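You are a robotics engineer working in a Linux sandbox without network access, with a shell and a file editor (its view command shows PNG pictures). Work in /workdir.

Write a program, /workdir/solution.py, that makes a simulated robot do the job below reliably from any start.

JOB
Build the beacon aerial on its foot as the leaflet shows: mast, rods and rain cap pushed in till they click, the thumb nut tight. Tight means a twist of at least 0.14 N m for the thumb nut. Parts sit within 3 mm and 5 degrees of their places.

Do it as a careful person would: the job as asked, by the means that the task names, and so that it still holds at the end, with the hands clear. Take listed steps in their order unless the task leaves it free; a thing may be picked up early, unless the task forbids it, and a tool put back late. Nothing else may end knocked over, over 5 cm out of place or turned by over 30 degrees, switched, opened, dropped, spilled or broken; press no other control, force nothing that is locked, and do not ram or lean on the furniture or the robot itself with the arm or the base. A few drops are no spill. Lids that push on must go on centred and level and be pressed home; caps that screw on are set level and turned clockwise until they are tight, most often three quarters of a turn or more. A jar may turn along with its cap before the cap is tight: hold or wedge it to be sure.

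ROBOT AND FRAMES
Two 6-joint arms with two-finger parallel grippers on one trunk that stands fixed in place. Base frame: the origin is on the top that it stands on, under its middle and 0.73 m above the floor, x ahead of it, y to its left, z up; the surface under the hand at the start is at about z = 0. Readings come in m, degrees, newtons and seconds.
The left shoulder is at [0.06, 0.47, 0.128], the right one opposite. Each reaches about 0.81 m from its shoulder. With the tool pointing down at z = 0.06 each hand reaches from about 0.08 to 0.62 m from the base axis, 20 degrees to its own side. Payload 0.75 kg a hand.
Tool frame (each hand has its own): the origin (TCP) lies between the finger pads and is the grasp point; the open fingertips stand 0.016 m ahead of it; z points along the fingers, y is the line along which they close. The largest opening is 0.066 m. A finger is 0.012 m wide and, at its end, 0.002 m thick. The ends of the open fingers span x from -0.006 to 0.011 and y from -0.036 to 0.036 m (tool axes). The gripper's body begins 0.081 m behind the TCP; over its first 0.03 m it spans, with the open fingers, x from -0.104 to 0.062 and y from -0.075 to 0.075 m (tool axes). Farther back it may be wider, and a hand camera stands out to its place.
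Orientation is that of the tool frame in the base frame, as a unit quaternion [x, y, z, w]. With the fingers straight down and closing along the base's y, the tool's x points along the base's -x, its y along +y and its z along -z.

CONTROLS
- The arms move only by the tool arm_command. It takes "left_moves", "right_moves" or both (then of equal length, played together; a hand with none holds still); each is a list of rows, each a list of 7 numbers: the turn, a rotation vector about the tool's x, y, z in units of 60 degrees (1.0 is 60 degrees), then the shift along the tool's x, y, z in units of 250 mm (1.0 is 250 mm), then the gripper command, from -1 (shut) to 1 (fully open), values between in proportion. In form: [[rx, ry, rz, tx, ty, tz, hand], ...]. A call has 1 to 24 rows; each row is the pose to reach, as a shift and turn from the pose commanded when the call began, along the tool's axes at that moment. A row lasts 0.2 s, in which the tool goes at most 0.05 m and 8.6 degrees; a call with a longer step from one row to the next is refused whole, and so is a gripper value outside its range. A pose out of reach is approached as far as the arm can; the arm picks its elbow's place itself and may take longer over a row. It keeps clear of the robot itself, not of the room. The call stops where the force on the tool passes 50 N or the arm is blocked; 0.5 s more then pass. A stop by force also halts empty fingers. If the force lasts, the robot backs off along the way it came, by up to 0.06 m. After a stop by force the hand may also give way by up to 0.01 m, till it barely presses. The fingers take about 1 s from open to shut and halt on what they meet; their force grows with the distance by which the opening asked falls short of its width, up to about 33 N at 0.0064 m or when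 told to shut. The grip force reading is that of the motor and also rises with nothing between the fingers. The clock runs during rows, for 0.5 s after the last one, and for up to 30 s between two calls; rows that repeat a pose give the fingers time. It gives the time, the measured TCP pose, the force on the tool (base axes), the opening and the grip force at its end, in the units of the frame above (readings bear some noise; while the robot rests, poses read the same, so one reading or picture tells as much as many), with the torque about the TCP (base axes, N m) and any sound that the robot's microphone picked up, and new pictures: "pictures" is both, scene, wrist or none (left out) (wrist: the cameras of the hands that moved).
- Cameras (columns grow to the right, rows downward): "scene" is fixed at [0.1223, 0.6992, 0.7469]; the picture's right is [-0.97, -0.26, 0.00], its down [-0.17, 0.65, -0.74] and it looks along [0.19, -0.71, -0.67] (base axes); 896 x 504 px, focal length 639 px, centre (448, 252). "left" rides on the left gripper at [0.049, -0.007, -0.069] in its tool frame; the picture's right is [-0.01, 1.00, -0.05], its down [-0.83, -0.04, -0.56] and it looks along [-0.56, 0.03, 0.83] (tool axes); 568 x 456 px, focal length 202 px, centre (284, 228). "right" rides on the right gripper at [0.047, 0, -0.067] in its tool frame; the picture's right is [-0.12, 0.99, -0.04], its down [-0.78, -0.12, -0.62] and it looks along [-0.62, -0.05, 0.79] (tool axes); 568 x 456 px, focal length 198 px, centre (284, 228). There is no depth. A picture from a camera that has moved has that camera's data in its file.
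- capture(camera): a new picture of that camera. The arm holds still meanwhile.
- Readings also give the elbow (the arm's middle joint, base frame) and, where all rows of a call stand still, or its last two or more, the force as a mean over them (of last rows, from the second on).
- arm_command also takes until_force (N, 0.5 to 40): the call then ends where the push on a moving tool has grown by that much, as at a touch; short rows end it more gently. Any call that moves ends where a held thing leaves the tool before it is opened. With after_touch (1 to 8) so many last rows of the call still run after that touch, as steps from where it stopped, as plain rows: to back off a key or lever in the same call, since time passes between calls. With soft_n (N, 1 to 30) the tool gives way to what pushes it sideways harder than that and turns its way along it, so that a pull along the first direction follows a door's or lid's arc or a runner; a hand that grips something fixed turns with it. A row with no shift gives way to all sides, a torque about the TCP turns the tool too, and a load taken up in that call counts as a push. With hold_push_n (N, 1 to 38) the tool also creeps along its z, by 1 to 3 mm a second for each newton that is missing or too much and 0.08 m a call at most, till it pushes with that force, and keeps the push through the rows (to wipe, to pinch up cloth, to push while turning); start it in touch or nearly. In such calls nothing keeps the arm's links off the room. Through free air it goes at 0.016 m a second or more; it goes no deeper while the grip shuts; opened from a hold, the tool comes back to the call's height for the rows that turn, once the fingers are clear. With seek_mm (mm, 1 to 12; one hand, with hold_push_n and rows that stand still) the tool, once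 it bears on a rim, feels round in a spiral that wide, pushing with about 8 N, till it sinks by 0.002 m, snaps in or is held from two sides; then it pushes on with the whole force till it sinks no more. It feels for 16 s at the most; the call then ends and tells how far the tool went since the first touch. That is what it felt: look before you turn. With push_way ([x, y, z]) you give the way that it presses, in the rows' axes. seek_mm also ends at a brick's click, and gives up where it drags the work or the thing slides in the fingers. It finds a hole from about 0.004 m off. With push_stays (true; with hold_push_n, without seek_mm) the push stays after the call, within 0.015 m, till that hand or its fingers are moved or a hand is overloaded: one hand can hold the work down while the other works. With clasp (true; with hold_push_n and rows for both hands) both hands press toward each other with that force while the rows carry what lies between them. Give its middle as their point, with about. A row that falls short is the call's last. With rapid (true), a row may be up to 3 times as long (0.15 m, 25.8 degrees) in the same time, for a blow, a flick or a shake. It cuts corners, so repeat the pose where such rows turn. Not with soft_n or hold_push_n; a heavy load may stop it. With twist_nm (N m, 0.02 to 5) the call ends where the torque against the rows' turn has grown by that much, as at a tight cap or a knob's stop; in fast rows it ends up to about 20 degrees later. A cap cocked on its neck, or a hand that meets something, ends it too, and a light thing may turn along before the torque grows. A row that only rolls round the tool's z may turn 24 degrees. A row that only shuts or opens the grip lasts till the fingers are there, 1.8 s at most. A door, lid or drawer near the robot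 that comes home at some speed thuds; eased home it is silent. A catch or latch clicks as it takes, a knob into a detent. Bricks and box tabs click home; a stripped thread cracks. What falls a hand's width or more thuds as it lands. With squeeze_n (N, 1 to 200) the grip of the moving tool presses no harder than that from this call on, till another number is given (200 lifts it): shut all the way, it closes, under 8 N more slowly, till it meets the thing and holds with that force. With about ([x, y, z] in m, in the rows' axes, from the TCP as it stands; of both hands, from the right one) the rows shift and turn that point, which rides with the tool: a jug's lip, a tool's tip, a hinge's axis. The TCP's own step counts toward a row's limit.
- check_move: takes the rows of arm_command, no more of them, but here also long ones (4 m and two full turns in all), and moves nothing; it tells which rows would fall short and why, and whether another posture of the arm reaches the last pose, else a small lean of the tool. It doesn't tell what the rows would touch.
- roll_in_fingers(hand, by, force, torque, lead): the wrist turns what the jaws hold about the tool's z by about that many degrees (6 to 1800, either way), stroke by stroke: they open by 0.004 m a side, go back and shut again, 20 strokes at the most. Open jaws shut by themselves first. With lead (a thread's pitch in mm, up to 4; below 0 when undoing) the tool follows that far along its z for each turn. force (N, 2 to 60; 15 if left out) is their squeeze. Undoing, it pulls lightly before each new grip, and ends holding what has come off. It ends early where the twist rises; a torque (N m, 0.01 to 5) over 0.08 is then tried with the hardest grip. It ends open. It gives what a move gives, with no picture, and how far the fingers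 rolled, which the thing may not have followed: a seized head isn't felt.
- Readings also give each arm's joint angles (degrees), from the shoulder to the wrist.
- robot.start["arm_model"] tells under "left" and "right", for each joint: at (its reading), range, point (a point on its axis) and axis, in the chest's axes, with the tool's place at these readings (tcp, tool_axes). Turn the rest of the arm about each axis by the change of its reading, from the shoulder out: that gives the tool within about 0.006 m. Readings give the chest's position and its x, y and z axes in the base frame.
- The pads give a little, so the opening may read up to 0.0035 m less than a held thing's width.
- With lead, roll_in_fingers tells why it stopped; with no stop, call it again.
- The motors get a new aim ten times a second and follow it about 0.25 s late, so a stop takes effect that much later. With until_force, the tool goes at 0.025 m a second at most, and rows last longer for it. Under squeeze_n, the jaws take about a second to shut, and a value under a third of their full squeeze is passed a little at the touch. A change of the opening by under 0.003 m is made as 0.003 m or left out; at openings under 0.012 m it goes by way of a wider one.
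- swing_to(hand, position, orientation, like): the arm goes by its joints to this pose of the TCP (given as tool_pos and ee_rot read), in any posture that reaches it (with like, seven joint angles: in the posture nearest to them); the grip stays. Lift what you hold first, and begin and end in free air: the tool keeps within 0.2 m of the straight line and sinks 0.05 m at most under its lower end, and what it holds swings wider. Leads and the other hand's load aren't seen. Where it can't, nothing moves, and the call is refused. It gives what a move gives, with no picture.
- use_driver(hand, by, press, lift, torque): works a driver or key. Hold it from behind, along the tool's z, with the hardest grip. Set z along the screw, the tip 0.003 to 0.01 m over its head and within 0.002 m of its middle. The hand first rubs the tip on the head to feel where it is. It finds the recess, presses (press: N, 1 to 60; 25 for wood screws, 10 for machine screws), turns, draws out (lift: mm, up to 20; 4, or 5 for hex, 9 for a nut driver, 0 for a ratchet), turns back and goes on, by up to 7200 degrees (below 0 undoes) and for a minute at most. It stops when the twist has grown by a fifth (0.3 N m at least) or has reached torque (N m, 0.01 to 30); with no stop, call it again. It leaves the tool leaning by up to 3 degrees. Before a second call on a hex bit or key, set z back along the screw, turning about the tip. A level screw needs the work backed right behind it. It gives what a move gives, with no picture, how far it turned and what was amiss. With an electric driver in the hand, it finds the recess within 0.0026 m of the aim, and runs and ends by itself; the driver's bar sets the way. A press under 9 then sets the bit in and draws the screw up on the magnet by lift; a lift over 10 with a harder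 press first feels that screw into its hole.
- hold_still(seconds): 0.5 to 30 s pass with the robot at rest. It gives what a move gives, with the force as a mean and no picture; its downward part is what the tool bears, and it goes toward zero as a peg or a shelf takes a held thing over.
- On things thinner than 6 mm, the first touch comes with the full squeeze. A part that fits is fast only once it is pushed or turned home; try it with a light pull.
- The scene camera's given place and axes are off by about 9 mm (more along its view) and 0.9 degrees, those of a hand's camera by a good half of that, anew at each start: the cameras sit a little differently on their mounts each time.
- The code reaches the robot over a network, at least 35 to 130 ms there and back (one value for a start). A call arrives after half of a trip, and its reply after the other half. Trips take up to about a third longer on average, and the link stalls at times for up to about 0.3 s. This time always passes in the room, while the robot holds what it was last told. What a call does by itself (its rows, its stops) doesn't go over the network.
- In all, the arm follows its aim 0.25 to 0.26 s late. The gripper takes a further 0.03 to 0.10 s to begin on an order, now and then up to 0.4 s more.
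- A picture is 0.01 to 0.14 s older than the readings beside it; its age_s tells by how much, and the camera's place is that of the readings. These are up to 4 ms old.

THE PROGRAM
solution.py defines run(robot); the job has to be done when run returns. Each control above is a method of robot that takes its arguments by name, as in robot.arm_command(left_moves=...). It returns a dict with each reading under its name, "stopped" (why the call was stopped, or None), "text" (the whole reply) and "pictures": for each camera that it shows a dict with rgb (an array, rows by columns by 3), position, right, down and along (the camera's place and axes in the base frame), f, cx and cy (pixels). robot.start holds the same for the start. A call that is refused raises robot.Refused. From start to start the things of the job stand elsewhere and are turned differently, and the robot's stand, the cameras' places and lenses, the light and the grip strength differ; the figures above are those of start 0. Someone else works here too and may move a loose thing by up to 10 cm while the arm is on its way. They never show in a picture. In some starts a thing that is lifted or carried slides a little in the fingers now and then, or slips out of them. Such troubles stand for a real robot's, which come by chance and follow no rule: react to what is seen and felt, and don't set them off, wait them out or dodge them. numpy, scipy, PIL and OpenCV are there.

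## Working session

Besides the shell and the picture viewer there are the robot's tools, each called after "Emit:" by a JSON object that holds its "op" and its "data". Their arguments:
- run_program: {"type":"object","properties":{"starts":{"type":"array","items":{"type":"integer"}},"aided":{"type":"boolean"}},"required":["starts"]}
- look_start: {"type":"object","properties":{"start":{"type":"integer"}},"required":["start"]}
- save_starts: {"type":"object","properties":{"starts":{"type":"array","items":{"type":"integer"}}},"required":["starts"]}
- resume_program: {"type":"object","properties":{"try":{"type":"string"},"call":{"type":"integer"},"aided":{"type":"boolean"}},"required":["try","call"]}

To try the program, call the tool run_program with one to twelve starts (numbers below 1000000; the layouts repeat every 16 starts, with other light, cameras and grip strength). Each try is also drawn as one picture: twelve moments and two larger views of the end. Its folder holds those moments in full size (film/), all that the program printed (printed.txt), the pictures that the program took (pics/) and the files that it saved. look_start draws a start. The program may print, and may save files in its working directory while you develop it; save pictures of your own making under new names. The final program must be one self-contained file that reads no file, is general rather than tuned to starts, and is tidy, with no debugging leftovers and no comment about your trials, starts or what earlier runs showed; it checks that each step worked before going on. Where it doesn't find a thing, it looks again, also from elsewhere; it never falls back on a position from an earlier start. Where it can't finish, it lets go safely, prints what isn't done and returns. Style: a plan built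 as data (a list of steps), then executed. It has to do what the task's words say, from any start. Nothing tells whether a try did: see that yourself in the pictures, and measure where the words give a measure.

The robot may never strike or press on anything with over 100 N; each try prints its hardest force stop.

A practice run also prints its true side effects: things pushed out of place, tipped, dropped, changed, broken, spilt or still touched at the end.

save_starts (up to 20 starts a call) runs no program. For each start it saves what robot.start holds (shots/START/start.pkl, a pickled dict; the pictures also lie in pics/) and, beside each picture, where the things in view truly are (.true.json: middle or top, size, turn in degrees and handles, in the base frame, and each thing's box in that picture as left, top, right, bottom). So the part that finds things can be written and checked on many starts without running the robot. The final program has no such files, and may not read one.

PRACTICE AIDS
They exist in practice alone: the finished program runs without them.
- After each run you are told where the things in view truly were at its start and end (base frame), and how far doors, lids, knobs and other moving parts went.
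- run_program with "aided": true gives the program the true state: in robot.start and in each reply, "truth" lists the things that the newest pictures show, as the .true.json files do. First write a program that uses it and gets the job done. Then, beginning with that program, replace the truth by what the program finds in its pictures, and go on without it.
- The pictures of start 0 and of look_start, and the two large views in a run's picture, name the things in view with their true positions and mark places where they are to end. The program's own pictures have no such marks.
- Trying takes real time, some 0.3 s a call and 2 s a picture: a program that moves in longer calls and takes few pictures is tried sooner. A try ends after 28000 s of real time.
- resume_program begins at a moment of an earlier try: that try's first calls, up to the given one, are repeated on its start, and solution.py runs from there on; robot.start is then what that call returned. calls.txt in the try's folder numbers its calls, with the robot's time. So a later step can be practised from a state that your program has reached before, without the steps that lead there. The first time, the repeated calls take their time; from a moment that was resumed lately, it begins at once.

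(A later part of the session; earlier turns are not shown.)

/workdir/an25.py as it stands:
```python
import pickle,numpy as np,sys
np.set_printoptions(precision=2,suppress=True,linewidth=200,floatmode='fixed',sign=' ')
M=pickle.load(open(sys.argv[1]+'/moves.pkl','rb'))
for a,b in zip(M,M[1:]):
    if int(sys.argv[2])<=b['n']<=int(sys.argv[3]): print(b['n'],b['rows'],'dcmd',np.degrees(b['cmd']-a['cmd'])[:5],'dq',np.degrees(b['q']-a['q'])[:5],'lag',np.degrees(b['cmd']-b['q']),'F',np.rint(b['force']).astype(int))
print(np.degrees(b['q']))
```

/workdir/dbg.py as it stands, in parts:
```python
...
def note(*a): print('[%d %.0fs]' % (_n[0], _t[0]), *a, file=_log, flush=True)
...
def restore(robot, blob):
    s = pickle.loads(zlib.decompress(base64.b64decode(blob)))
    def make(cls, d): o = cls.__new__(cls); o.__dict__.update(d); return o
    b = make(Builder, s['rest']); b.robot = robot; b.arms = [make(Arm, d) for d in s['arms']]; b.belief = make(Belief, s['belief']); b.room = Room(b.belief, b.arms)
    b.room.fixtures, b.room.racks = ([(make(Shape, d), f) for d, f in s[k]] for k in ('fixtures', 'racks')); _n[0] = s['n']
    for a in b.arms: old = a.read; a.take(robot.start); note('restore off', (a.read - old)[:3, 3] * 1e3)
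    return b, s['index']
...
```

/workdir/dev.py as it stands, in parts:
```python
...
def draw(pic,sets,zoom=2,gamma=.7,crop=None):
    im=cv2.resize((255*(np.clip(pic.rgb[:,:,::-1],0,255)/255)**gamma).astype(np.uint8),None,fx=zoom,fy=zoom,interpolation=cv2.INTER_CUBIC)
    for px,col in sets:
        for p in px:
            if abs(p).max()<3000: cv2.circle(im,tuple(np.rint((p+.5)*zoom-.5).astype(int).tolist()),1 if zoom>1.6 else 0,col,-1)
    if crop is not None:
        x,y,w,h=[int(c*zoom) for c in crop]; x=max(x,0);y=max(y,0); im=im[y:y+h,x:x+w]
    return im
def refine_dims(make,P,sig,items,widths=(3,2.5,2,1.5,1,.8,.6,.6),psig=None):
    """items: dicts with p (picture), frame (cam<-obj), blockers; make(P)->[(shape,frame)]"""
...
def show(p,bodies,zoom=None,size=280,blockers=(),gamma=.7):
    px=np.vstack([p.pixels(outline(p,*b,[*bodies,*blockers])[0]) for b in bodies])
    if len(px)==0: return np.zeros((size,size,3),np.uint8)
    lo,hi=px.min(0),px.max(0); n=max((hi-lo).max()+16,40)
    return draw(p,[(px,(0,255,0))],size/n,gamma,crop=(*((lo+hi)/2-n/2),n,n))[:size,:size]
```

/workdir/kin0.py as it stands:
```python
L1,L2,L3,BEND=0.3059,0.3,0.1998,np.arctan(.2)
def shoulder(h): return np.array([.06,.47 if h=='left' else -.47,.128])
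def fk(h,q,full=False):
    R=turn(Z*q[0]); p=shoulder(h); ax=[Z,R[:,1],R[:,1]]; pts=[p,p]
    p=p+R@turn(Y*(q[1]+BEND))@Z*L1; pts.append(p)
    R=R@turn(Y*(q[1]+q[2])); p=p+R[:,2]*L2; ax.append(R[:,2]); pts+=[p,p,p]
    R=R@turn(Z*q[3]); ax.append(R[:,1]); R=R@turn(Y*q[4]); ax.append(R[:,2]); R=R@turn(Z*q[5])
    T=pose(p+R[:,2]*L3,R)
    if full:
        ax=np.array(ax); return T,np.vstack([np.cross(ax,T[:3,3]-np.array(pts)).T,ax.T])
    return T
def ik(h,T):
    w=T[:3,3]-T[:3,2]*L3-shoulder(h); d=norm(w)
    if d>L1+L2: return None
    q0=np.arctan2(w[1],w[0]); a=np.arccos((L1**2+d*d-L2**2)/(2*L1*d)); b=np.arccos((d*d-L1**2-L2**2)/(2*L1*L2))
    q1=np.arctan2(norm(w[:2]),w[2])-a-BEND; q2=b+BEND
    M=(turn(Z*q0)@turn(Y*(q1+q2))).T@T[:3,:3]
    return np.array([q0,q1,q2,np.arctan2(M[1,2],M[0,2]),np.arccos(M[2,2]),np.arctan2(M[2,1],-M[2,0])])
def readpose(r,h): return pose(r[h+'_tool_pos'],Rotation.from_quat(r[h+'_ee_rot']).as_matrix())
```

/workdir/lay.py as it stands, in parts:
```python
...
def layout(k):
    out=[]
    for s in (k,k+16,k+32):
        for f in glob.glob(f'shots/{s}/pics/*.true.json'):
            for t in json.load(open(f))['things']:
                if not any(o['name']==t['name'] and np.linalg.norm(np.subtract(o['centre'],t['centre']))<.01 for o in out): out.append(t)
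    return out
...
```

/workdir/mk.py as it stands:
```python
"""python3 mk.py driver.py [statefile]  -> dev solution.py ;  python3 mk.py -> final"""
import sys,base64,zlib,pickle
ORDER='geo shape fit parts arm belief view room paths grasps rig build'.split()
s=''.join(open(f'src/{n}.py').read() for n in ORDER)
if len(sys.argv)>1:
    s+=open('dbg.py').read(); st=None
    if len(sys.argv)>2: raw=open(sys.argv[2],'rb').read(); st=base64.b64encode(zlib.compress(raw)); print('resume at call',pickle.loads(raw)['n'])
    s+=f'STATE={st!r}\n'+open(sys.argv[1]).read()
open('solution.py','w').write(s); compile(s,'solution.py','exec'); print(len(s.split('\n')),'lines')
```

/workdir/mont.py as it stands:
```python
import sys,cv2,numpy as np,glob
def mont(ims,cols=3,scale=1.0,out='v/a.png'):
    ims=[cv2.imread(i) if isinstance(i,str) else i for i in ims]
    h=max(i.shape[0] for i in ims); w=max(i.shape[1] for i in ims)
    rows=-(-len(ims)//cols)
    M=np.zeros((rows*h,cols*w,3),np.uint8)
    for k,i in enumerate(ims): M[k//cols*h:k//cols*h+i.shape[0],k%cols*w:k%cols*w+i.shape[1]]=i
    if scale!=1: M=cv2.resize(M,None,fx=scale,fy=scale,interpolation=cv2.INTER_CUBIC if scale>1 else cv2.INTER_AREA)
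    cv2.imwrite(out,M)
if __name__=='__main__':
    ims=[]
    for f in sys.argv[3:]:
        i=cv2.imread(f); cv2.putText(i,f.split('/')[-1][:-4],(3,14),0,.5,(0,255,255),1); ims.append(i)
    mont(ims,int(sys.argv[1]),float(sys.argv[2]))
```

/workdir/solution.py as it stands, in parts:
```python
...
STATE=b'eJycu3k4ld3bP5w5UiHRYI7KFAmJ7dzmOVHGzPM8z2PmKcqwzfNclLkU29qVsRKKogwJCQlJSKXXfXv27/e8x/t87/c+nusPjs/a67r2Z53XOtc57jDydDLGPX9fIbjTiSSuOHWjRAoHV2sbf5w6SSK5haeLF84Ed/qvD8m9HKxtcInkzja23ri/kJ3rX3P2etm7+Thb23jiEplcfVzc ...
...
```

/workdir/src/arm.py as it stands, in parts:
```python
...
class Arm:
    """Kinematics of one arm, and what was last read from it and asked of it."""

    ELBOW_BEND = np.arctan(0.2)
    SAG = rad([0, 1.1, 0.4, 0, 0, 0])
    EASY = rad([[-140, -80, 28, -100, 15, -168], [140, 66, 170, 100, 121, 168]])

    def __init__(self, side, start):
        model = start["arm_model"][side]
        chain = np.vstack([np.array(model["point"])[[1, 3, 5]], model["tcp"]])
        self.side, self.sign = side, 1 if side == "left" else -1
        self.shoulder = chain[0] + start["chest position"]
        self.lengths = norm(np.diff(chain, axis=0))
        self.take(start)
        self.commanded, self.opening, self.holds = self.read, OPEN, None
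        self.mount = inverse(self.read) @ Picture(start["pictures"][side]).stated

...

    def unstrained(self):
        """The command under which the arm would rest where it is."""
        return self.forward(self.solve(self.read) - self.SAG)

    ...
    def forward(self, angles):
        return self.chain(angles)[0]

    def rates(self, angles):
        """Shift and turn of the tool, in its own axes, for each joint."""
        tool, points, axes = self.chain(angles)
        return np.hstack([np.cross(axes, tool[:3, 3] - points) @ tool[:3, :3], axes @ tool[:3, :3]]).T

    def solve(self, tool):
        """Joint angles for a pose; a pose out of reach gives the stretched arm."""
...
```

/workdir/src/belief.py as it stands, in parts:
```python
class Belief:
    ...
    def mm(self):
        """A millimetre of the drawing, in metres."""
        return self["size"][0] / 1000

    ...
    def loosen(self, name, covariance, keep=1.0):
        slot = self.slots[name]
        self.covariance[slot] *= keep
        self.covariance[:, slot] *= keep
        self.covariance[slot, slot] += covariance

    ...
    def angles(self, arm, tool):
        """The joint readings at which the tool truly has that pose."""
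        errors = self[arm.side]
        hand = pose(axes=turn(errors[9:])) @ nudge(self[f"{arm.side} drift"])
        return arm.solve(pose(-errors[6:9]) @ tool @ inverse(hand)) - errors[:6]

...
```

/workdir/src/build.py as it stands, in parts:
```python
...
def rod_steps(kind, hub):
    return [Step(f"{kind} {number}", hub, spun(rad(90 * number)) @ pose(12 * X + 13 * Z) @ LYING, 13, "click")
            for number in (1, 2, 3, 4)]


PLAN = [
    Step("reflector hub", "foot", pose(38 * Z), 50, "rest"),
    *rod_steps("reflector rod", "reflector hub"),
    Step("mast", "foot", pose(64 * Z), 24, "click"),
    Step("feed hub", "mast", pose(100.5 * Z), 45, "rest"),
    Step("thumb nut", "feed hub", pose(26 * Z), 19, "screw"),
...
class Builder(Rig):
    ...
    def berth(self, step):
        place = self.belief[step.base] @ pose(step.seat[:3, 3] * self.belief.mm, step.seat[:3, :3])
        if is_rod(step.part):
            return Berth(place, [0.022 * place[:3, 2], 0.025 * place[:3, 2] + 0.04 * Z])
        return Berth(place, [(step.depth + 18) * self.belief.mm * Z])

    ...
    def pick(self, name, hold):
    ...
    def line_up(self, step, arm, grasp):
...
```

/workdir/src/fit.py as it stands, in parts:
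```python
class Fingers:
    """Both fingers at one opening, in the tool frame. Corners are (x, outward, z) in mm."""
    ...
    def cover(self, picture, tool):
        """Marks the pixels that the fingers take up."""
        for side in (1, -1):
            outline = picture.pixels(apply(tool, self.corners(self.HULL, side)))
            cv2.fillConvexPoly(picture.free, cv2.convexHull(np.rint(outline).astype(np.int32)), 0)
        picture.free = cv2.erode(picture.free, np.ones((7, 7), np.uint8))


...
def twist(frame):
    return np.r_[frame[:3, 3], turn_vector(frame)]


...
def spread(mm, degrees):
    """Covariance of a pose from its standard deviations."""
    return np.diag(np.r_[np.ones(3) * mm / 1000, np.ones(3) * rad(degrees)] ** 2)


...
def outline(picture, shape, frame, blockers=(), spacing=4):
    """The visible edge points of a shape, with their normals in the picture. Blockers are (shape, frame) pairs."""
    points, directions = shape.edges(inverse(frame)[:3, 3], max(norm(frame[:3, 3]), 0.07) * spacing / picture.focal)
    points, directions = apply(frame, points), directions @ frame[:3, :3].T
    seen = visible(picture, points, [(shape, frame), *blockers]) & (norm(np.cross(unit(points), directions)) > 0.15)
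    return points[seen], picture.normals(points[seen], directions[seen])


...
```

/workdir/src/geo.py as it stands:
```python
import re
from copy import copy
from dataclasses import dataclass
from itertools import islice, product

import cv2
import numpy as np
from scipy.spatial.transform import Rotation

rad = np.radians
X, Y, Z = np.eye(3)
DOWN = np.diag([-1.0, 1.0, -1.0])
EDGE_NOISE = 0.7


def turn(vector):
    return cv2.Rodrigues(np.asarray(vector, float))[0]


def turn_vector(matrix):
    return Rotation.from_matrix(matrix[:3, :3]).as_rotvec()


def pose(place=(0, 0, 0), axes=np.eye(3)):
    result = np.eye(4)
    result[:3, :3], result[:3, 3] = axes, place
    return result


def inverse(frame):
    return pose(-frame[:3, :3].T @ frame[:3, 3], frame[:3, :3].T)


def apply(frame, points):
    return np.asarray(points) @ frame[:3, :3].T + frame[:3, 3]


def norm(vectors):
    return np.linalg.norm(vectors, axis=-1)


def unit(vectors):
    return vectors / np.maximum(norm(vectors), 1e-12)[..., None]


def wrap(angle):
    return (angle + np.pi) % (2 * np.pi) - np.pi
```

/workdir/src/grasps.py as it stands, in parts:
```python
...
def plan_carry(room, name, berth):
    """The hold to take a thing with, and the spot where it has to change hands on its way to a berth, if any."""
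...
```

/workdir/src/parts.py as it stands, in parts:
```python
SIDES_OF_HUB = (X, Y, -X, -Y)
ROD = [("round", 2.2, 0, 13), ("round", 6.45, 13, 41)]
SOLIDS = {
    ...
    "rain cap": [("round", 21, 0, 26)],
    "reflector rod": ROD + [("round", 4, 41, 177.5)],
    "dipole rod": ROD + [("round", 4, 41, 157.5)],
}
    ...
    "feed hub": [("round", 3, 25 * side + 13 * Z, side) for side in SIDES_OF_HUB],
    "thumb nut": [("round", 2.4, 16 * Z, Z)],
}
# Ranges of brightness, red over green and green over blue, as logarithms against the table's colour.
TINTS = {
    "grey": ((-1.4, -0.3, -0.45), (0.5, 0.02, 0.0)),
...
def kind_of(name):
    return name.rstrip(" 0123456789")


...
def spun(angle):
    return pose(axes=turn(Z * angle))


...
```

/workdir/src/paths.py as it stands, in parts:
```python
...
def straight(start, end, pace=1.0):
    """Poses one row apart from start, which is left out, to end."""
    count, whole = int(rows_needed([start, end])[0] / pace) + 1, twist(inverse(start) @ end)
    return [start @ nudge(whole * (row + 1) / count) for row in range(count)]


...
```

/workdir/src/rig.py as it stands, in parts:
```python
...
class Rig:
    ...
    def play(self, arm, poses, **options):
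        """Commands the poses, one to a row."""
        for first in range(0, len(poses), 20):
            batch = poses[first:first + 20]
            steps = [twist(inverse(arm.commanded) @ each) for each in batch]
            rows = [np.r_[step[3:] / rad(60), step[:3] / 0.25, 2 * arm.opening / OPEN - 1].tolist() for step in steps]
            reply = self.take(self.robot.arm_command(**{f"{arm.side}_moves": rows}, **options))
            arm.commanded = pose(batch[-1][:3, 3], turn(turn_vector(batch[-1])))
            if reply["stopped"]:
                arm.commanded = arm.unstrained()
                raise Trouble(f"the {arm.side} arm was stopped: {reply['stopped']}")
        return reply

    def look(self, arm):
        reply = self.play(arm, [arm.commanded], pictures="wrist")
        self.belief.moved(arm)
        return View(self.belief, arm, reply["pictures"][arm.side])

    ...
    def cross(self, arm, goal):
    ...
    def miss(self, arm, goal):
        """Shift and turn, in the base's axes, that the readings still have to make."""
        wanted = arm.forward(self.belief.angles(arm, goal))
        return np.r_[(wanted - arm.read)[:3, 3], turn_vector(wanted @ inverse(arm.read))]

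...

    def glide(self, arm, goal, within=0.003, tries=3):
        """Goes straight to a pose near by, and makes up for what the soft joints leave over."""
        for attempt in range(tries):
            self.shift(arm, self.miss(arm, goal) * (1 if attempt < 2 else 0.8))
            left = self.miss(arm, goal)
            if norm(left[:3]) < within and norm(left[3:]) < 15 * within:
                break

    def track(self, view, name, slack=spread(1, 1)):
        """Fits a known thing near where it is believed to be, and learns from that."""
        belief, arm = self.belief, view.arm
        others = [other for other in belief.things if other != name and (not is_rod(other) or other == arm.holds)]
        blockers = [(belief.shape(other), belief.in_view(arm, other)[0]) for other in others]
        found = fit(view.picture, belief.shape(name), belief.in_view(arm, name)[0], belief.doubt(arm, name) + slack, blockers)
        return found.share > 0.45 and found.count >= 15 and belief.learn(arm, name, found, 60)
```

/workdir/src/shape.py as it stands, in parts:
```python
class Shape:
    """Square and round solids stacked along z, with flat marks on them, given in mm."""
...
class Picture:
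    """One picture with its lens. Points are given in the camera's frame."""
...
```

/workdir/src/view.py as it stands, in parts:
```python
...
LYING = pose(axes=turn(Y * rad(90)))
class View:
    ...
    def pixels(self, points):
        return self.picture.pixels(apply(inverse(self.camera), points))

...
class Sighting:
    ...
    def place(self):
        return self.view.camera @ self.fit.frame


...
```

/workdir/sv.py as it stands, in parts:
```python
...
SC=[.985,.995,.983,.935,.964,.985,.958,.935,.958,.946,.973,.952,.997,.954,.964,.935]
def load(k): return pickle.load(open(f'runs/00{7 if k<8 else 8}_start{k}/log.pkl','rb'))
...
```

View /workdir/v/a.png

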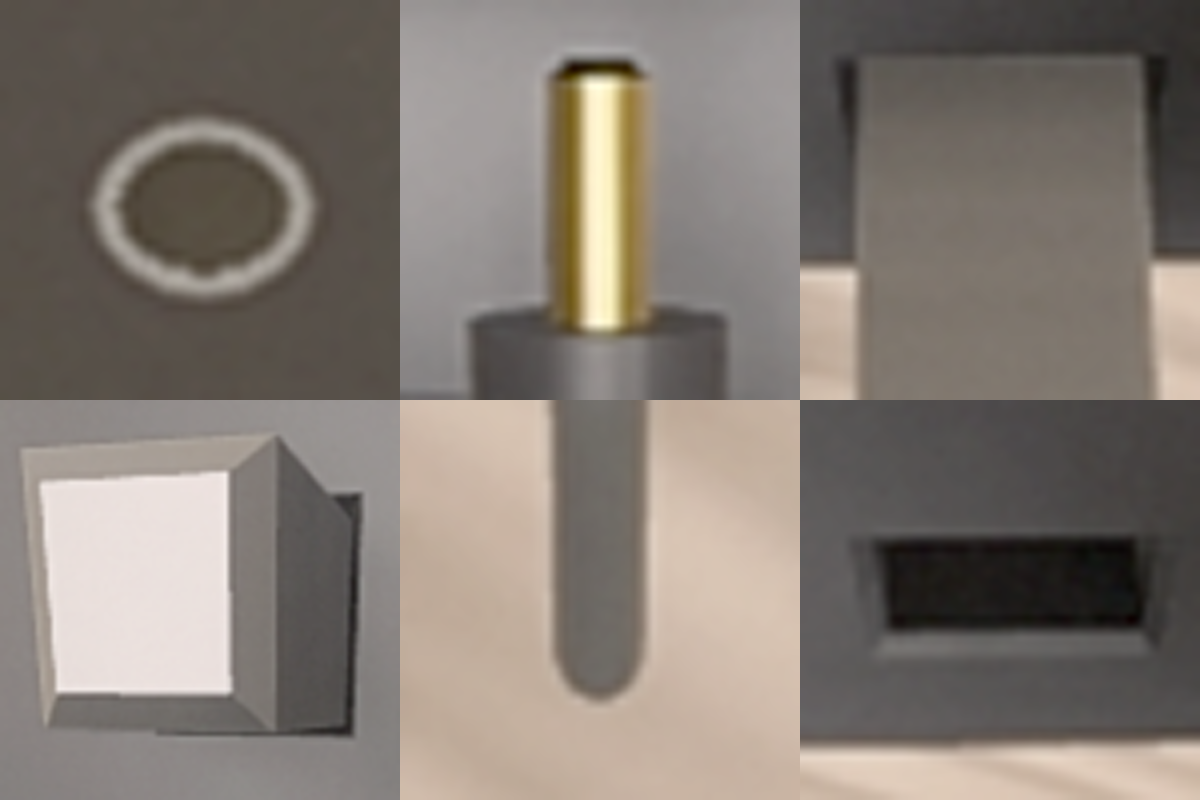

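```bash
cd /workdir && cat > an30.py <<'E'
exec(open('sv.py').read())
from lay import layout
for name in('reflector rod','dipole rod','aerial mast','reflector hub','feed hub','thumb nut','rain cap','reflector rod rack','leaflet'):
    S=[(np.array(t['size'])*1e3/SC[k]) for k in range(16) for t in [t for t in layout(k) if t['name']==name][:1]]
    print(name,np.mean(S,0),np.std(S,0),len(S))
print([t for t in layout(4) if t['name']=='reflector rod'][0])
def items(pat,name,held=None,minshare=.6):
    out=[]
    for f in sorted(glob.glob(pat)):
        r=pickle.load(open(f,'rb'))
        for n,ft in r['fits'].items():
            if kind_of(n)==name and ft['share']>minshare and (held is None or (r['holds']==n)==held):
                p=Picture(r['data']); Fingers(r['width']).cover(p,inverse(r['mount'])); out.append(dict(p=p,frame=ft['frame'].copy(),f=f,frame0=ft['frame'].copy(),cam=r['camera']))
    return out
s=.96
I=items('runs/01[0-3]_start4/v*.pkl','reflector hub',True); print(len(I))
def hub(P): return [(Shape([('square',25,0,P[0])],[('square',P[4],P[0]*Z,Z)]+[('round',r,25*d+P[1]*Z,d) for d in SIDES_OF_HUB for r in P[2:4]],s),np.eye(4))]
P=refine_dims(hub,[26,13,3.7,2.7,8.3],[1,1,.5,.5,.5],I,widths=(1,.8,.6,.6))
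ims=[show(I[0]['p'],[(hub(P)[0][0],I[0]['frame'])],size=500)]
def rod(P): return [(Shape([('round',P[0]-.8,0,.8),('round',P[0],.8,P[1]),('round',P[2],P[1],P[3]),('round',P[4],P[3],177.5)],[],s),np.eye(4))]
for held in(True,False):
    I=items('runs/01[0-3]_start4/v*.pkl','reflector rod',held,.66); print(len(I))
    P=refine_dims(rod,[2.2,13,6.45,41,4],[1,2,1,2,1],I,widths=(2,1.5,1,.8,.6,.6))
    print(np.array([twist(inverse(i['frame0'])@i['frame'])[:3]*1e3 for i in I[:6]]))
    i=I[2]; ims.append(draw(i['p'],[(i['p'].pixels(outline(i['p'],rod(P)[0][0],i['frame'],spacing=2)[0]),(0,255,0))],4,crop=(225,125,125,125)))
mont(ims,3)
E
rm -f v/a.png; python3 an30.py
```

```text
reflector rod [ 12.77  12.77 177.44] [0.29 0.29 0.24] 16
dipole rod [ 12.77  12.77 157.47] [0.29 0.29 0.19] 16
aerial mast [ 22.12  22.12 145.27] [0.27 0.27 0.26] 16
reflector hub [50.07 50.07 26.07] [0.25 0.25 0.27] 16
feed hub [50.07 50.07 32.17] [0.25 0.25 0.28] 16
thumb nut [26.07 26.07 15.95] [0.27 0.27 0.27] 16
rain cap [42.09 42.09 31.19] [0.34 0.34 0.25] 16
reflector rod rack [160.32 100.33  25.03] [0.37 0.32 0.29] 16
leaflet [432.84 198.9  273.1 ] [5.57 2.56 3.52] 2
{'name': 'reflector rod', 'centre': [0.374, 0.352, 0.017], 'size': [0.012, 0.012, 0.171], 'yaw': -128.0, 'tilt': 90, 'foot_top_z': [0.011, 0.023], 'box': [349, 271, 445, 279]}
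5
[25.98 12.55  3.77  2.8   8.28] share 0.92 
  sd [0.04 0.04 0.03 0.03 0.04]
20
[ 2.38 12.84  6.34 40.03  3.87] share 0.79 
  sd [0.02 0.06 0.04 0.17 0.02]
[[-1.97  0.05 -0.09]
 [-1.94 -0.12 -0.09]
 [-1.78 -0.09 -0.07]
 [-2.39 -0.29 -0.12]
 [-2.08 -0.06 -0.03]
 [-1.94 -0.04 -0.06]]
15
[ 2.52 13.25  6.6  42.1   4.06] share 0.78 
  sd [0.03 0.07 0.04 0.2  0.03]
[[ 4.84  0.07 -0.06]
 [ 3.99  0.11 -0.05]
 [ 2.98  0.02 -0.01]
 [ 4.59 -0.   -0.09]
 [ 4.27  0.1   0.14]
 [ 3.2   0.04  0.01]]
```

View /workdir/v/a.png

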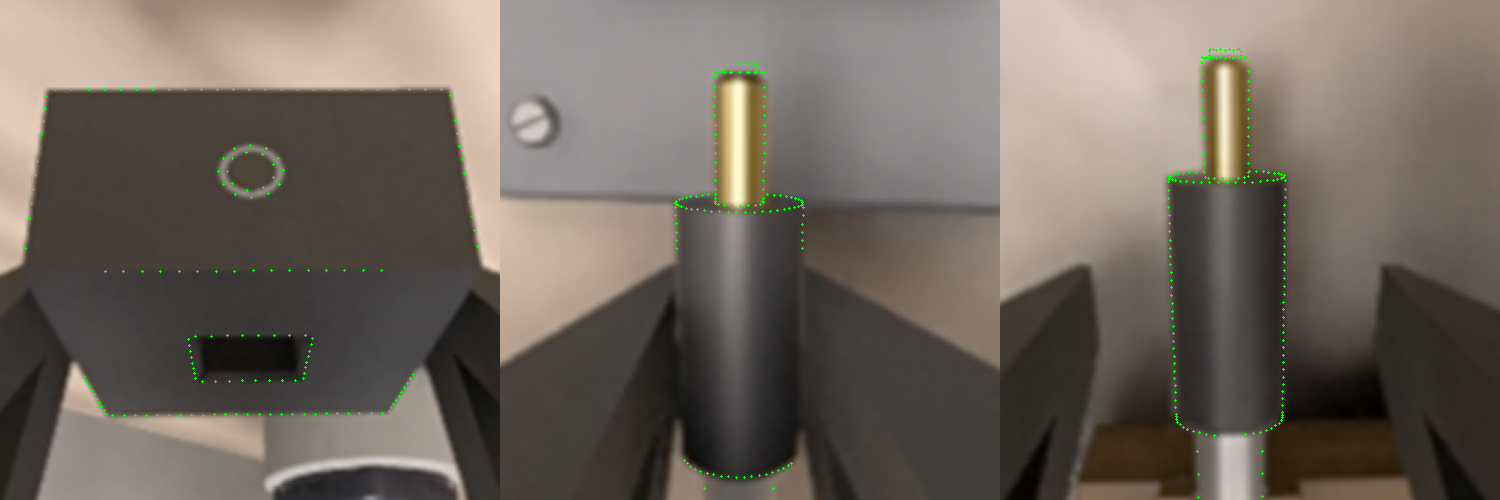

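```bash
cd /workdir && cat >> sv.py <<'E'
def items(pat,name,held=None,minshare=.6):
    out=[]
    for f in sorted(glob.glob(pat)):
        r=pickle.load(open(f,'rb'))
        for n,ft in r['fits'].items():
            if kind_of(n)==name and ft['share']>minshare and (held is None or (r['holds']==n)==held):
                p=Picture(r['data']); Fingers(r['width']).cover(p,inverse(r['mount'])); bl=[]
                for so,fr in ft['blockers']: sh=Shape([]); sh.solids=so; bl.append((sh,fr))
                out.append(dict(p=p,frame=ft['frame'].copy(),f=f,frame0=ft['frame'].copy(),cam=r['camera'],blockers=bl,mount=r['mount'],size=ft['size'],r=r,name=n))
    return out
E
cat > an30.py <<'E'
exec(open('sv.py').read())
s=.962
def rod(P): return [(Shape([('round',P[0],.8,P[1]),('round',P[2],P[1],P[3]),('round',P[4],P[3],177.5)],[('round',P[0]-.8,(0,0,0),Z)],s),np.eye(4))]
I=items('runs/0[01]*_start4/v*.pkl','reflector rod',False,.66); print(len(I))
for i in I:
    w=i['cam']@i['frame']; w=pose([*w[:2,3],.024*s])@spun(np.arctan2(w[1,2],w[0,2]))@LYING@pose(.0008*Z); i['frame']=inverse(i['cam'])@w
P=refine_dims(rod,[2.4,12,6.4,41,4],[1,2,1,2,1],I,widths=(2,1.5,1,.8,.6,.6,.5,.5),psig=spread(5,[3,.001,.001]))
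print(np.array([(i['cam']@i['frame'])[2,3]*1e3/s for i in I]))
ims=[]
for i in I[2:9:3]:
    px=i['p'].pixels(outline(i['p'],rod(P)[0][0],i['frame'],spacing=1.5)[0]); 
    for z in(.006,.04,.167):
        c=i['p'].pixels(apply(i['frame'],z*Z)); ims.append(draw(i['p'],[(px,(0,255,0))],8,crop=(c[0]-20,c[1]-20,40,40)))
I=items('runs/0[01]*_start4/v*.pkl','reflector rod',True,.66)
for i in I: i['frame']=i['frame']@pose(.0008*Z)
P=refine_dims(rod,P,[1,2,1,.001,1],I,widths=(2,1.5,1,.8,.6,.6,.5,.5))
print(np.array([twist(inverse(i['frame0'])@i['frame'])[:3]*1e3 for i in I[:26:2]]).T)
for i in I[2:9:3]:
    px=i['p'].pixels(outline(i['p'],rod(P)[0][0],i['frame'],spacing=1.5)[0]); 
    for z in(.006,.04,.167):
        c=i['p'].pixels(apply(i['frame'],z*Z)); ims.append(draw(i['p'],[(px,(0,255,0))],8,crop=(c[0]-20,c[1]-20,40,40)))
mont(ims,6,.8)
E
rm -f v/a.png; python3 an30.py
```

```text
21
[ 2.41 12.12  6.35 39.86  4.01] share 0.78 
  sd [0.02 0.03 0.02 0.05 0.02]
[22.01 22.4  21.88 21.69 21.77 21.84 23.03 23.   23.43 22.97 22.66 22.93 22.93 23.07 23.41 22.27 22.66 22.92 22.79 23.24 23.28]
[ 2.41 12.27  6.45 39.86  3.91] share 0.85 
  sd [0.01 0.02 0.02 0.   0.01]
[[ 0.04  0.08 -0.34 -0.2  -0.67 -0.15 -0.51 -0.09 -0.09  0.54 -0.08 -0.13  0.04]
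 [ 0.02 -0.13  0.05  0.03  0.14 -0.08 -0.29 -0.    0.02 -0.04 -0.08 -0.05 -0.01]
 [ 0.64  0.7   0.64  0.61  0.59  0.65  0.64  0.68  0.69  1.25  0.68  0.64  0.68]]
```

View /workdir/v/a.png

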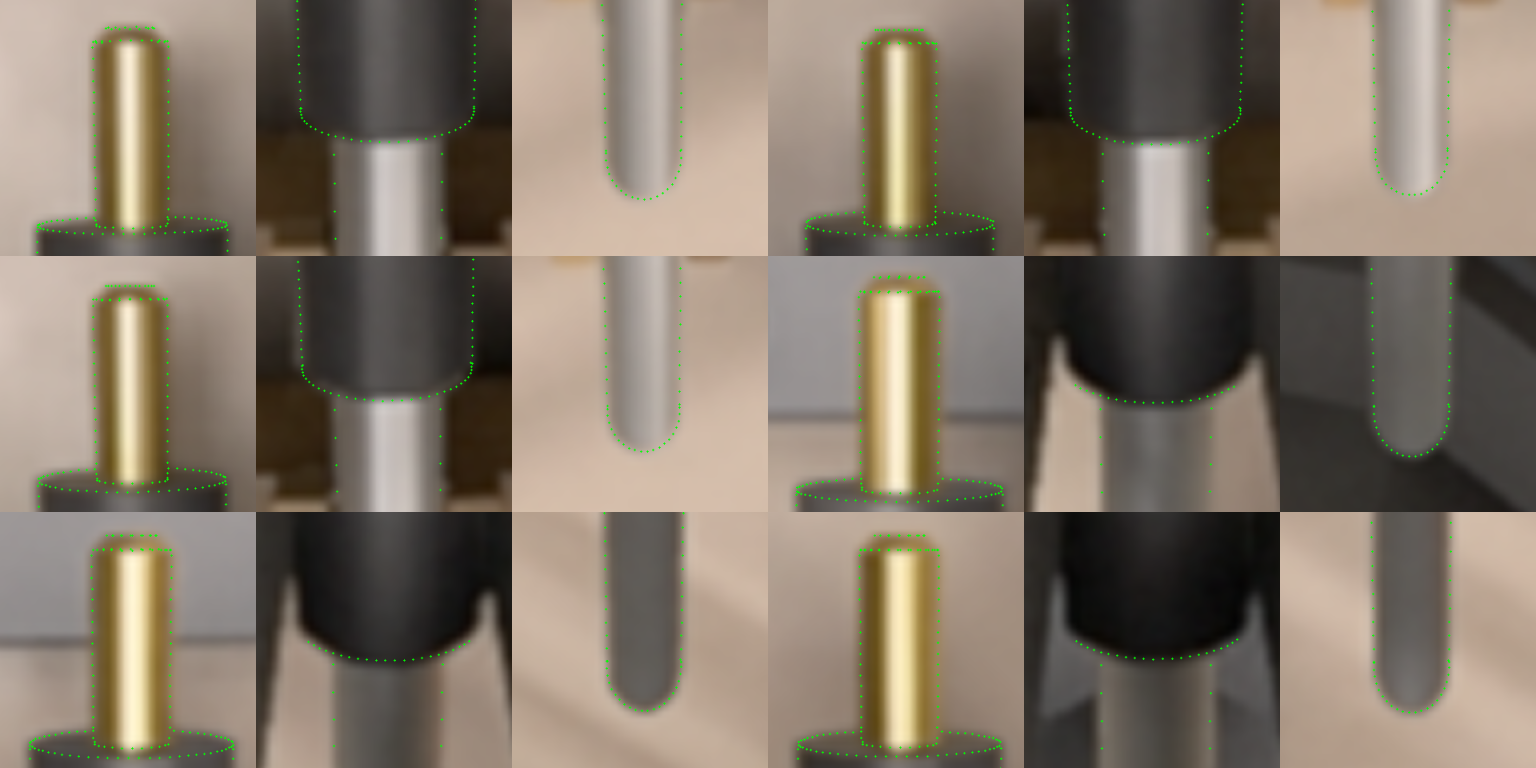

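```bash
cd /workdir && cat > an31.py <<'E'
exec(open('dev.py').read())
M=pickle.load(open('runs/011_start4/moves.pkl','rb')); arm=Arm('left',pickle.load(open('shots/4/start.pkl','rb')))
M=[m for m in M if m['side']=='left']
def tau(m): return arm.rates(m['q'])[:3].T@(m['read'][:3,:3].T@-m['force'])
A=[];B=[]
for a,b in zip(M,M[4:]):
    if abs(a['q']-b['q']).max()<.1: A.append(tau(b)-tau(a)); B.append((b['cmd']-b['q'])-(a['cmd']-a['q']))
A,B=np.array(A),np.array(B)
print('K',(A*A).sum(0)/(A*B).sum(0),(A*B).sum(0)/(B*B).sum(0),'sd tau',A.std(0))
E
python3 an31.py; python3 an25.py runs/011_start4 160 198 | cut -c1-200 | awk 'NR%2==0'; tail -42 runs/011_start4/log.txt | cut -c1-120 | awk 'NR%2==0'
```

```text
K [182.77 316.71 318.57 136.36 175.06  -0.  ] [ 51.06  28.89 220.21  38.09  92.63  -0.  ] sd tau [1.17 0.94 2.57 0.58 1.36 0.  ]
161 1 dcmd [ 0.00 -0.00  0.00  0.00 -0.00] dq [ 0.00  0.00  0.00  0.00  0.00] lag [-0.25 -0.90 -0.07 -0.54 -0.28  0.02] F [ 0  2 -1]
163 2 dcmd [ 0.34 -0.52  0.22 -0.04  0.10] dq [ 0.24 -0.39  0.05  0.02  0.05] lag [ 0.20 -1.55  0.34 -0.64 -0.14  0.08] F [ 1 -4 -1]
165 2 dcmd [-0.15  0.02  0.12 -0.03 -0.12] dq [ 0.00  0.00  0.00  0.00  0.00] lag [-0.15 -1.49  0.56 -0.70 -0.42  0.05] F [ 0 -2 -2]
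167 1 dcmd [ 0.00  0.00  0.00 -0.00  0.00] dq [ 0.00  0.00  0.00  0.00  0.00] lag [-0.32 -1.39  0.55 -0.64 -0.37  0.00] F [ 2 -5 -1]
169 2 dcmd [-0.00 -0.03 -0.12  0.05  0.03] dq [-0.07  0.01  0.01  0.00 -0.01] lag [-0.26 -1.46  0.31 -0.54 -0.30 -0.04] F [ 1 -4 -2]
171 2 dcmd [ 0.07  0.02 -0.10  0.05  0.05] dq [-0.00 -0.12  0.07  0.01 -0.06] lag [-0.12 -1.28  0.04 -0.45 -0.14  0.30] F [ 1 -2 -3]
173 2 dcmd [ 0.35 -0.03  0.10  0.08 -0.02] dq [-0.02  0.08 -0.11  0.23  0.33] lag [ 0.31 -1.27  0.10 -0.56 -0.39  0.35] F [ 0 -1 -2]
175 2 dcmd [ 0.36 -0.25  0.37 -0.03 -0.16] dq [ 0.02 -0.30  0.43 -0.07 -0.37] lag [ 0.57 -1.33  0.16 -0.62 -0.12  0.18] F [ 1 -6 -2]
177 2 dcmd [ 0.33  0.17 -0.06  0.19  0.00] dq [ 0.00  0.00  0.00  0.00  0.00] lag [ 1.27 -0.91 -0.04 -0.23 -0.13  0.19] F [-2 -4 -1]
179 2 dcmd [ 0.33  0.16 -0.06  0.18  0.02] dq [-0.03 -0.00 -0.02  0.11 -0.02] lag [ 1.95 -0.60 -0.13  0.03 -0.07  0.42] F [-5 -3 -2]
181 2 dcmd [ 0.32  0.14  0.01  0.21 -0.05] dq [ 0.00 -0.05  0.05  0.05 -0.25] lag [ 2.59 -0.28 -0.17  0.39  0.09  0.41] F [-7 -4  0]
183 2 dcmd [ 0.31  0.24 -0.03  0.18  0.05] dq [-0.04  0.12 -0.16  0.10  0.21] lag [ 3.20  0.14 -0.10  0.67 -0.01 -0.03] F [-11  -1  -1]
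185 2 dcmd [ 0.36  0.13  0.10  0.02 -0.03] dq [ 0.06 -0.01  0.08 -0.05 -0.23] lag [ 3.88  0.38  0.08  0.73  0.14  0.57] F [-9 -5  3]
187 2 dcmd [ 0.33  0.15 -0.02  0.04  0.24] dq [ 0.04  0.13 -0.12 -0.13  0.18] lag [ 4.51  0.53  0.17  0.94  0.45 -0.21] F [-11  -6   2]
189 2 dcmd [ 0.29  0.06  0.06  0.17  0.14] dq [-0.03  0.14  0.01  0.09  0.06] lag [ 5.13  0.50  0.28  1.17  0.67 -0.17] F [-12  -8   2]
191 2 dcmd [ 0.36 -0.29  0.27  0.09 -0.25] dq [-0.02 -0.05  0.09  0.03 -0.08] lag [ 5.84 -0.03  0.68  1.36  0.32 -0.43] F [-12  -9  -1]
193 2 dcmd [ 0.36 -0.21  0.03  0.05  0.15] dq [ 0.06  0.01  0.19  0.12  0.03] lag [ 6.46 -0.49  0.51  1.29  0.66 -0.37] F [-13 -13  -4]
195 2 dcmd [ 0.37 -0.25  0.28  0.09 -0.29] dq [ 0.05 -0.02  0.11  0.03 -0.19] lag [ 7.14 -0.97  0.94  1.43  0.29 -0.13] F [-12 -17  -3]
197 2 dcmd [ 0.32 -0.21  0.15  0.19 -0.09] dq [ 0.40 -0.10  0.49 -0.03 -0.42] lag [ 7.25 -1.32  0.53  1.81  0.82 -0.75] F [-12 -18  -4]
[-71.35  26.21  90.05  16.79  69.88  64.61]
[137 186s] RESULT reflector rod 1 [ 3.2 -1.7 -7.9] [-0.  -0.6 -0. ]
[137 186s] plan reflector rod 2 left -0.5674659826889344 False
[142 196s]   track reflector rod 2 ok 0.78/112 [ 0.6  0.  -0.3] [-0.2 -0.8 -0. ] s 0.960
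[151 206s] grip reflector rod 2 11.2 of 12.4
[155 213s]   track reflector rod 2 ok 0.84/129 [0.2 0.  0.1] [0.  0.1 0. ] s 0.960
[161 220s]   track reflector rod 2 ok 0.67/103 [-0.3 -0.  -0. ] [-0.1  0.1 -0. ] s 0.960
[167 225s]   track reflector rod 2 ok 0.71/110 [-0.  -0.1 -0. ] [-0.1  0.  -0. ] s 0.960
[172 230s] push gap 16.1 lat [ 0.4 -0.5 -0.2] rot [ 0.2  0.  -0.1] F 0.0 False
[174 232s] push gap 11.8 lat [-0.5  0.6  0.2] rot [-0.   0.   0.2] F 1.3 False
[176 234s] push gap 11.7 lat [ 0.9 -1.1 -1.2] rot [ 0.2 -0.1  0.3] F 2.4 False
[178 236s] push gap 11.7 lat [ 0.8 -1.  -1.1] rot [ 0.1 -0.1  0.4] F 3.8 False
[180 238s] push gap 11.8 lat [ 0.7 -0.8 -1.3] rot [ 0.2 -0.1  0.1] F 5.4 False
[182 240s] push gap 11.5 lat [ 0.4 -0.5 -2.2] rot [ 0.2 -0.1  0.5] F 7.4 False
[184 242s] push gap 11.6 lat [-0.1  0.1 -2.1] rot [ 0.4  0.2 -0.4] F 7.6 False
[186 244s] push gap 11.5 lat [-0.3  0.4 -1.3] rot [0.3 0.  0.6] F 12.5 False
[188 245s] push gap 11.5 lat [-0.3  0.3 -0.7] rot [ 0.2 -0.1  0.5] F 10.8 False
[190 248s] push gap 11.1 lat [ 0.2 -0.2  1.4] rot [-0.2 -0.1  0.2] F 13.5 False
[192 250s] push gap 10.8 lat [ 0.  -0.   2.3] rot [-0.  -0.1  0.4] F 16.3 False
[194 251s] push gap 9.6 lat [ 0.5 -0.7  3.2] rot [-0.2 -0.1  0.2] F 16.8 False
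[196 253s] push gap 8.3 lat [ 0.5 -0.6  5.2] rot [-0.1 -0.2  0.2] F 20.7 False
[198 256s] TEXT ['stops so far: 1', 'stopped in row 2 (left hand): the arm was blocked; the commanded pose is now the me
```

```bash
cd /workdir
python3 - <<'E'
import re
s=open('src/parts.py').read()
s=s.replace('ROD = [("round", 2.2, 0, 13), ("round", 6.45, 13, 41)]','ROD = [("round", 2.4, 0.8, 12.1), ("round", 6.4, 12.1, 39.9)]')
s=s.replace('("round", 4, 41, 177.5)','("round", 4, 39.9, 177.5)').replace('("round", 4, 41, 157.5)','("round", 4, 39.9, 157.5)')
s=s.replace('''    "thumb nut": [("round", 2.4, 16 * Z, Z)],
''','''    "thumb nut": [("round", 2.4, 16 * Z, Z)],
    "reflector rod": [("round", 1.6, 0 * Z, Z)],
    "dipole rod": [("round", 1.6, 0 * Z, Z)],
''')
open('src/parts.py','w').write(s)
s=open('src/arm.py').read()
s=s.replace('''    SAG = rad([0, 1.1, 0.4, 0, 0, 0])
''','''    SAG = rad([0, 0.8, 0.2, 0, 0, 0])
    STIFFNESS = np.array([55, 265, 230, 70, 130, 50])
''')
s=s.replace('''        self.mount = inverse(self.read)''','''        self.friction, self.wound = rad([0.15, 0.55, 0.25, 0.15, 0.15, 0.15]), np.zeros(6)
        self.mount = inverse(self.read)''')
s=s.replace('''    def unstrained(self):''','''    def order(self, tool):
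        """Notes a command, and how far it winds each joint up against its friction."""
        self.wound = np.clip(self.wound + self.solve(tool) - self.solve(self.commanded), -self.friction, self.friction)
        self.commanded = pose(tool[:3, 3], turn(turn_vector(tool)))

    def unstrained(self):''')
open('src/arm.py','w').write(s)
s=open('src/rig.py').read()
s=s.replace('''            arm.commanded = pose(batch[-1][:3, 3], turn(turn_vector(batch[-1])))
            if reply["stopped"]:
                arm.commanded = arm.unstrained()
''','''            for each in batch:
                arm.order(each)
            if reply["stopped"]:
                arm.order(arm.read)
''')
a=s.index('    def glide'); b=s.index('    def track')
s=s[:a]+'''    def steer(self, arm, goal):
        """One straight move to a pose near by, which first winds up each joint against its friction."""
        before = arm.solve(arm.read)
        wanted = self.belief.angles(arm, goal) - before
        wanted *= np.abs(wanted) > rad(0.05)
        winding = (np.sign(wanted) * arm.friction - arm.wound) * (wanted != 0) * 0.85
        start = arm.solve(arm.commanded) + winding
        poses = straight(arm.forward(start), arm.forward(start + wanted), 0.3)
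        self.play(arm, poses[:-1] + [poses[-1] @ spun(rad(WIG))] + poses[-1:] * 2)
        short = (wanted - arm.solve(arm.read) + before) * np.sign(wanted)
        arm.friction = np.clip(arm.friction + 0.08 * np.clip(short, -0.005, 0.005) * (np.abs(winding) > arm.friction), rad(0.03), rad(1))

    def glide(self, arm, goal, within=0.003, tries=3):
        """Goes straight to a pose near by, and makes up for what the soft joints leave over."""
        for _ in range(tries):
            self.steer(arm, goal)
            left = self.miss(arm, goal)
            if norm(left[:3]) < within and norm(left[3:]) < 15 * within:
                break

'''+s[b:]
open('src/rig.py','w').write(s)
s=open('src/build.py').read()
s=s.replace('pose(12 * X + 13 * Z) @ LYING, 13,','pose(13 * X + 13 * Z) @ LYING, 12,')
open('src/build.py','w').write(s)
E
cat > d2.py <<'E'
WIG=1.5
def run(robot):
    global WIG
    b,i0=restore(robot,STATE)
    for step in PLAN[1:2]:
        _, hold, spot = plan_carry(b.room, step.part, b.berth(step)); b.pick(step.part,hold); arm=hold.arm
        tool=b.line_up(step,arm,hold.grasp)
        way=-b.berth(step).place[:3,2]; side=np.cross(Z,way); A=np.array([way,side,Z])
        for k,(dy,dz) in enumerate(((0,0),(0,1),(0,-1),(1,0),(-1,0),(0,2),(0,-2),(2,0),(-2,0),(0,0),(0,.5),(0,-.5))):
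            WIG=1.5*(k%2)
            off=pose((side*dy+Z*dz)/1000)
            b.glide(arm,off@tool(.023),.002,2)
            view=b.look(arm); b.belief.loosen(step.part,spread(1,3)); b.belief.loosen(step.base,spread(.2,[.3,.3,2])); b.track(view,step.part); b.track(view,step.base)
            note('OFFSET',dy,dz,'wig',WIG,np.degrees(arm.friction)*10); f=arm.force; out=[]
            for g in (21,19,17,15,13.5,12,10.5,9,7,6):
                b.steer(arm,off@tool(g/1000)); m=A@b.miss(arm,off@tool(0))[:3]*-1e3; F=(f-arm.force)@way
                out.append('%.1f(%.1f %.1f)%.0f'%(-m[0],m[1],m[2],F))
                if F>11: break
            note(' '.join(out))
E
python3 mk.py d2.py runs/010_start4/state1.pkl
```

```text
resume at call 91
1289 lines
```

Emit:
{"op": "resume_program", "data": {"try": "010_start4", "call": 91}}

```text
start 4: the program crashed; ended at 134 s after 1 calls; force stops 0; side effects: none; picture: runs/014_start4/film.png
truly, at the start (base frame, m): reflector hub middle [0.179, 0.117, 0.006], turned 131.0 degrees; feed hub middle [0.426, -0.083, 0.009], turned -119.0 degrees; aerial mast middle [0.332, -0.073, 0.072], turned -75.0 degrees; reflector rod middle [0.374, 0.352, 0.017], turned -128.0 degrees; reflector rod middle [0.35, 0.321, 0.017], turned -128.0 degrees; reflector rod middle [0.326, 0.291, 0.017], turned -128.0 degrees; reflector rod middle [0.302, 0.261, 0.017], turned -128.0 degrees; dipole rod middle [0.196, -0.165, 0.017], turned -77.0 degrees; dipole rod middle [0.204, -0.203, 0.017], turned -77.0 degrees; dipole rod middle [0.213, -0.241, 0.017], turned -77.0 degrees; dipole rod middle [0.221, -0.279, 0.017], turned -77.0 degrees; thumb nut middle [0.382, 0.084, 0.002], turned -124.0 degrees; rain cap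 middle [0.236, -0.088, 0.009], turned 66.0 degrees; reflector rod rack middle [0.347, 0.299, 0.006], turned -128.0 degrees; mast block middle [0.332, -0.073, 0.004], turned -84.0 degrees; dipole rod rack middle [0.229, -0.217, 0.006], turned -77.0 degrees
truly, at the end (base frame, m): reflector hub middle [0.291, 0.106, 0.045], turned 129.0 degrees; feed hub middle [0.426, -0.083, 0.009], turned -119.0 degrees; aerial mast middle [0.332, -0.073, 0.072], turned -75.0 degrees; reflector rod middle [0.374, 0.352, 0.017], turned -128.0 degrees; reflector rod middle [0.35, 0.321, 0.017], turned -128.0 degrees; reflector rod middle [0.326, 0.291, 0.017], turned -128.0 degrees; reflector rod middle [0.302, 0.261, 0.017], turned -128.0 degrees; dipole rod middle [0.196, -0.165, 0.017], turned -77.0 degrees; dipole rod middle [0.204, -0.203, 0.017], turned -77.0 degrees; dipole rod middle [0.213, -0.241, 0.017], turned -77.0 degrees; dipole rod middle [0.221, -0.279, 0.017], turned -77.0 degrees; thumb nut middle [0.382, 0.084, 0.002], turned -124.0 degrees; rain cap middle [0.236, -0.088, 0.009], turned 66.0 degrees; reflector rod rack middle [0.347, 0.299, 0.006], turned -128.0 degrees; mast block middle [0.332, -0.073, 0.004], turned -84.0 degrees; dipole rod rack middle [0.229, -0.217, 0.006], turned -77.0 degrees
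Traceback (most recent call last):
  File "solution.py", line 1275, in run
    _, hold, spot = plan_carry(b.room, step.part, b.berth(step)); b.pick(step.part,hold); arm=hold.arm
                                                                  ~~~~~~^^^^^^^^^^^^^^^^
  File "solution.py", line 1149, in pick
    self.travel(arm, tool(lift))
    ~~~~~~~~~~~^^^^^^^^^^^^^^^^^
  File "solution.py", line 1013, in travel
    self.cross(arm, goal)
    ~~~~~~~~~~^^^^^^^^^^^
  File "solution.py", line 1022, in cross
    self.play(arm, commands[1:] + commands[-1:])
    ~~~~~~~~~^^^^^^^^^^^^^^^^^^^^^^^^^^^^^^^^^^^
  File "solution.py", line 1264, in _play2
    try: return _play(self, arm, poses, **k)
                ~~~~~^^^^^^^^^^^^^^^^^^^^^^^
  File "solution.py", line 992, in play
    arm.order(each)
    ~~~~~~~~~^^^^^^
  File "solution.py", line 417, in order
    self.wound = np.clip(self.wound + self.solve(tool) - self.solve(self.commanded), -self.friction, self.friction)
                         ^^^^^^^^^^
AttributeError: 'Arm' object has no attribute 'wound'. Did you mean: 'mount'?
```

```bash
cd /workdir && cut -c1-230 runs/014_start4/log.txt | tail -n +4
```

```text
(no output)
```

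```bash
cd /workdir && python3 - <<'E'
s=open('dbg.py').read()
s=s.replace("b.arms = [make(Arm, d) for d in s['arms']]","b.arms = [make(Arm, {**Arm(d['side'], pickle.loads(MODEL)).__dict__, **d}) for d in s['arms']]")
open('dbg.py','w').write(s)
s=open('mk.py').read()
s=s.replace("    s+=f'STATE={st!r}\\n'+open(sys.argv[1]).read()","""    m=pickle.load(open('shots/4/start.pkl','rb'))
    for p in m['pictures'].values(): p['rgb']=[[[0]*3]*8]*8
    s+=f'STATE={st!r}\\nMODEL={pickle.dumps(m)!r}\\n'+open(sys.argv[1]).read()+'''
_run=run
def run(robot):
    try: _run(robot)
    except Exception: note('CRASH',traceback.format_exc()); raise RuntimeError('see log') from None
'''""")
open('mk.py','w').write(s)
E
python3 mk.py d2.py runs/010_start4/state1.pkl
```

```text
resume at call 91
1295 lines
```

Emit:
{"op": "resume_program", "data": {"try": "010_start4", "call": 91}}

```text
start 4: the program ran to its end; ended at 336 s after 173 calls; force stops 0; side effects: ba low rod3 is still touched; picture: runs/015_start4/film.png
truly, at the start (base frame, m): reflector hub middle [0.179, 0.117, 0.006], turned 131.0 degrees; feed hub middle [0.426, -0.083, 0.009], turned -119.0 degrees; aerial mast middle [0.332, -0.073, 0.072], turned -75.0 degrees; reflector rod middle [0.374, 0.352, 0.017], turned -128.0 degrees; reflector rod middle [0.35, 0.321, 0.017], turned -128.0 degrees; reflector rod middle [0.326, 0.291, 0.017], turned -128.0 degrees; reflector rod middle [0.302, 0.261, 0.017], turned -128.0 degrees; dipole rod middle [0.196, -0.165, 0.017], turned -77.0 degrees; dipole rod middle [0.204, -0.203, 0.017], turned -77.0 degrees; dipole rod middle [0.213, -0.241, 0.017], turned -77.0 degrees; dipole rod middle [0.221, -0.279, 0.017], turned -77.0 degrees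; thumb nut middle [0.382, 0.084, 0.002], turned -124.0 degrees; rain cap middle [0.236, -0.088, 0.009], turned 66.0 degrees; reflector rod rack middle [0.347, 0.299, 0.006], turned -128.0 degrees; mast block middle [0.332, -0.073, 0.004], turned -84.0 degrees; dipole rod rack middle [0.229, -0.217, 0.006], turned -77.0 degrees
truly, at the end (base frame, m): reflector hub middle [0.291, 0.105, 0.045], turned 128.0 degrees; feed hub middle [0.426, -0.083, 0.009], turned -119.0 degrees; aerial mast middle [0.332, -0.073, 0.072], turned -75.0 degrees; reflector rod middle [0.374, 0.352, 0.017], turned -128.0 degrees; reflector rod middle [0.35, 0.321, 0.017], turned -128.0 degrees; reflector rod middle [0.326, 0.291, 0.017], turned -128.0 degrees; reflector rod middle [0.226, 0.188, 0.045], turned 38.0 degrees; dipole rod middle [0.196, -0.165, 0.017], turned -77.0 degrees; dipole rod middle [0.204, -0.203, 0.017], turned -77.0 degrees; dipole rod middle [0.213, -0.241, 0.017], turned -77.0 degrees; dipole rod middle [0.221, -0.279, 0.017], turned -77.0 degrees; thumb nut middle [0.382, 0.084, 0.002], turned -124.0 degrees; rain cap middle [0.236, -0.088, 0.009], turned 66.0 degrees; reflector rod rack middle [0.347, 0.299, 0.006], turned -128.0 degrees; mast block middle [0.332, -0.073, 0.004], turned -84.0 degrees; dipole rod rack middle [0.229, -0.217, 0.006], turned -77.0 degrees
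```

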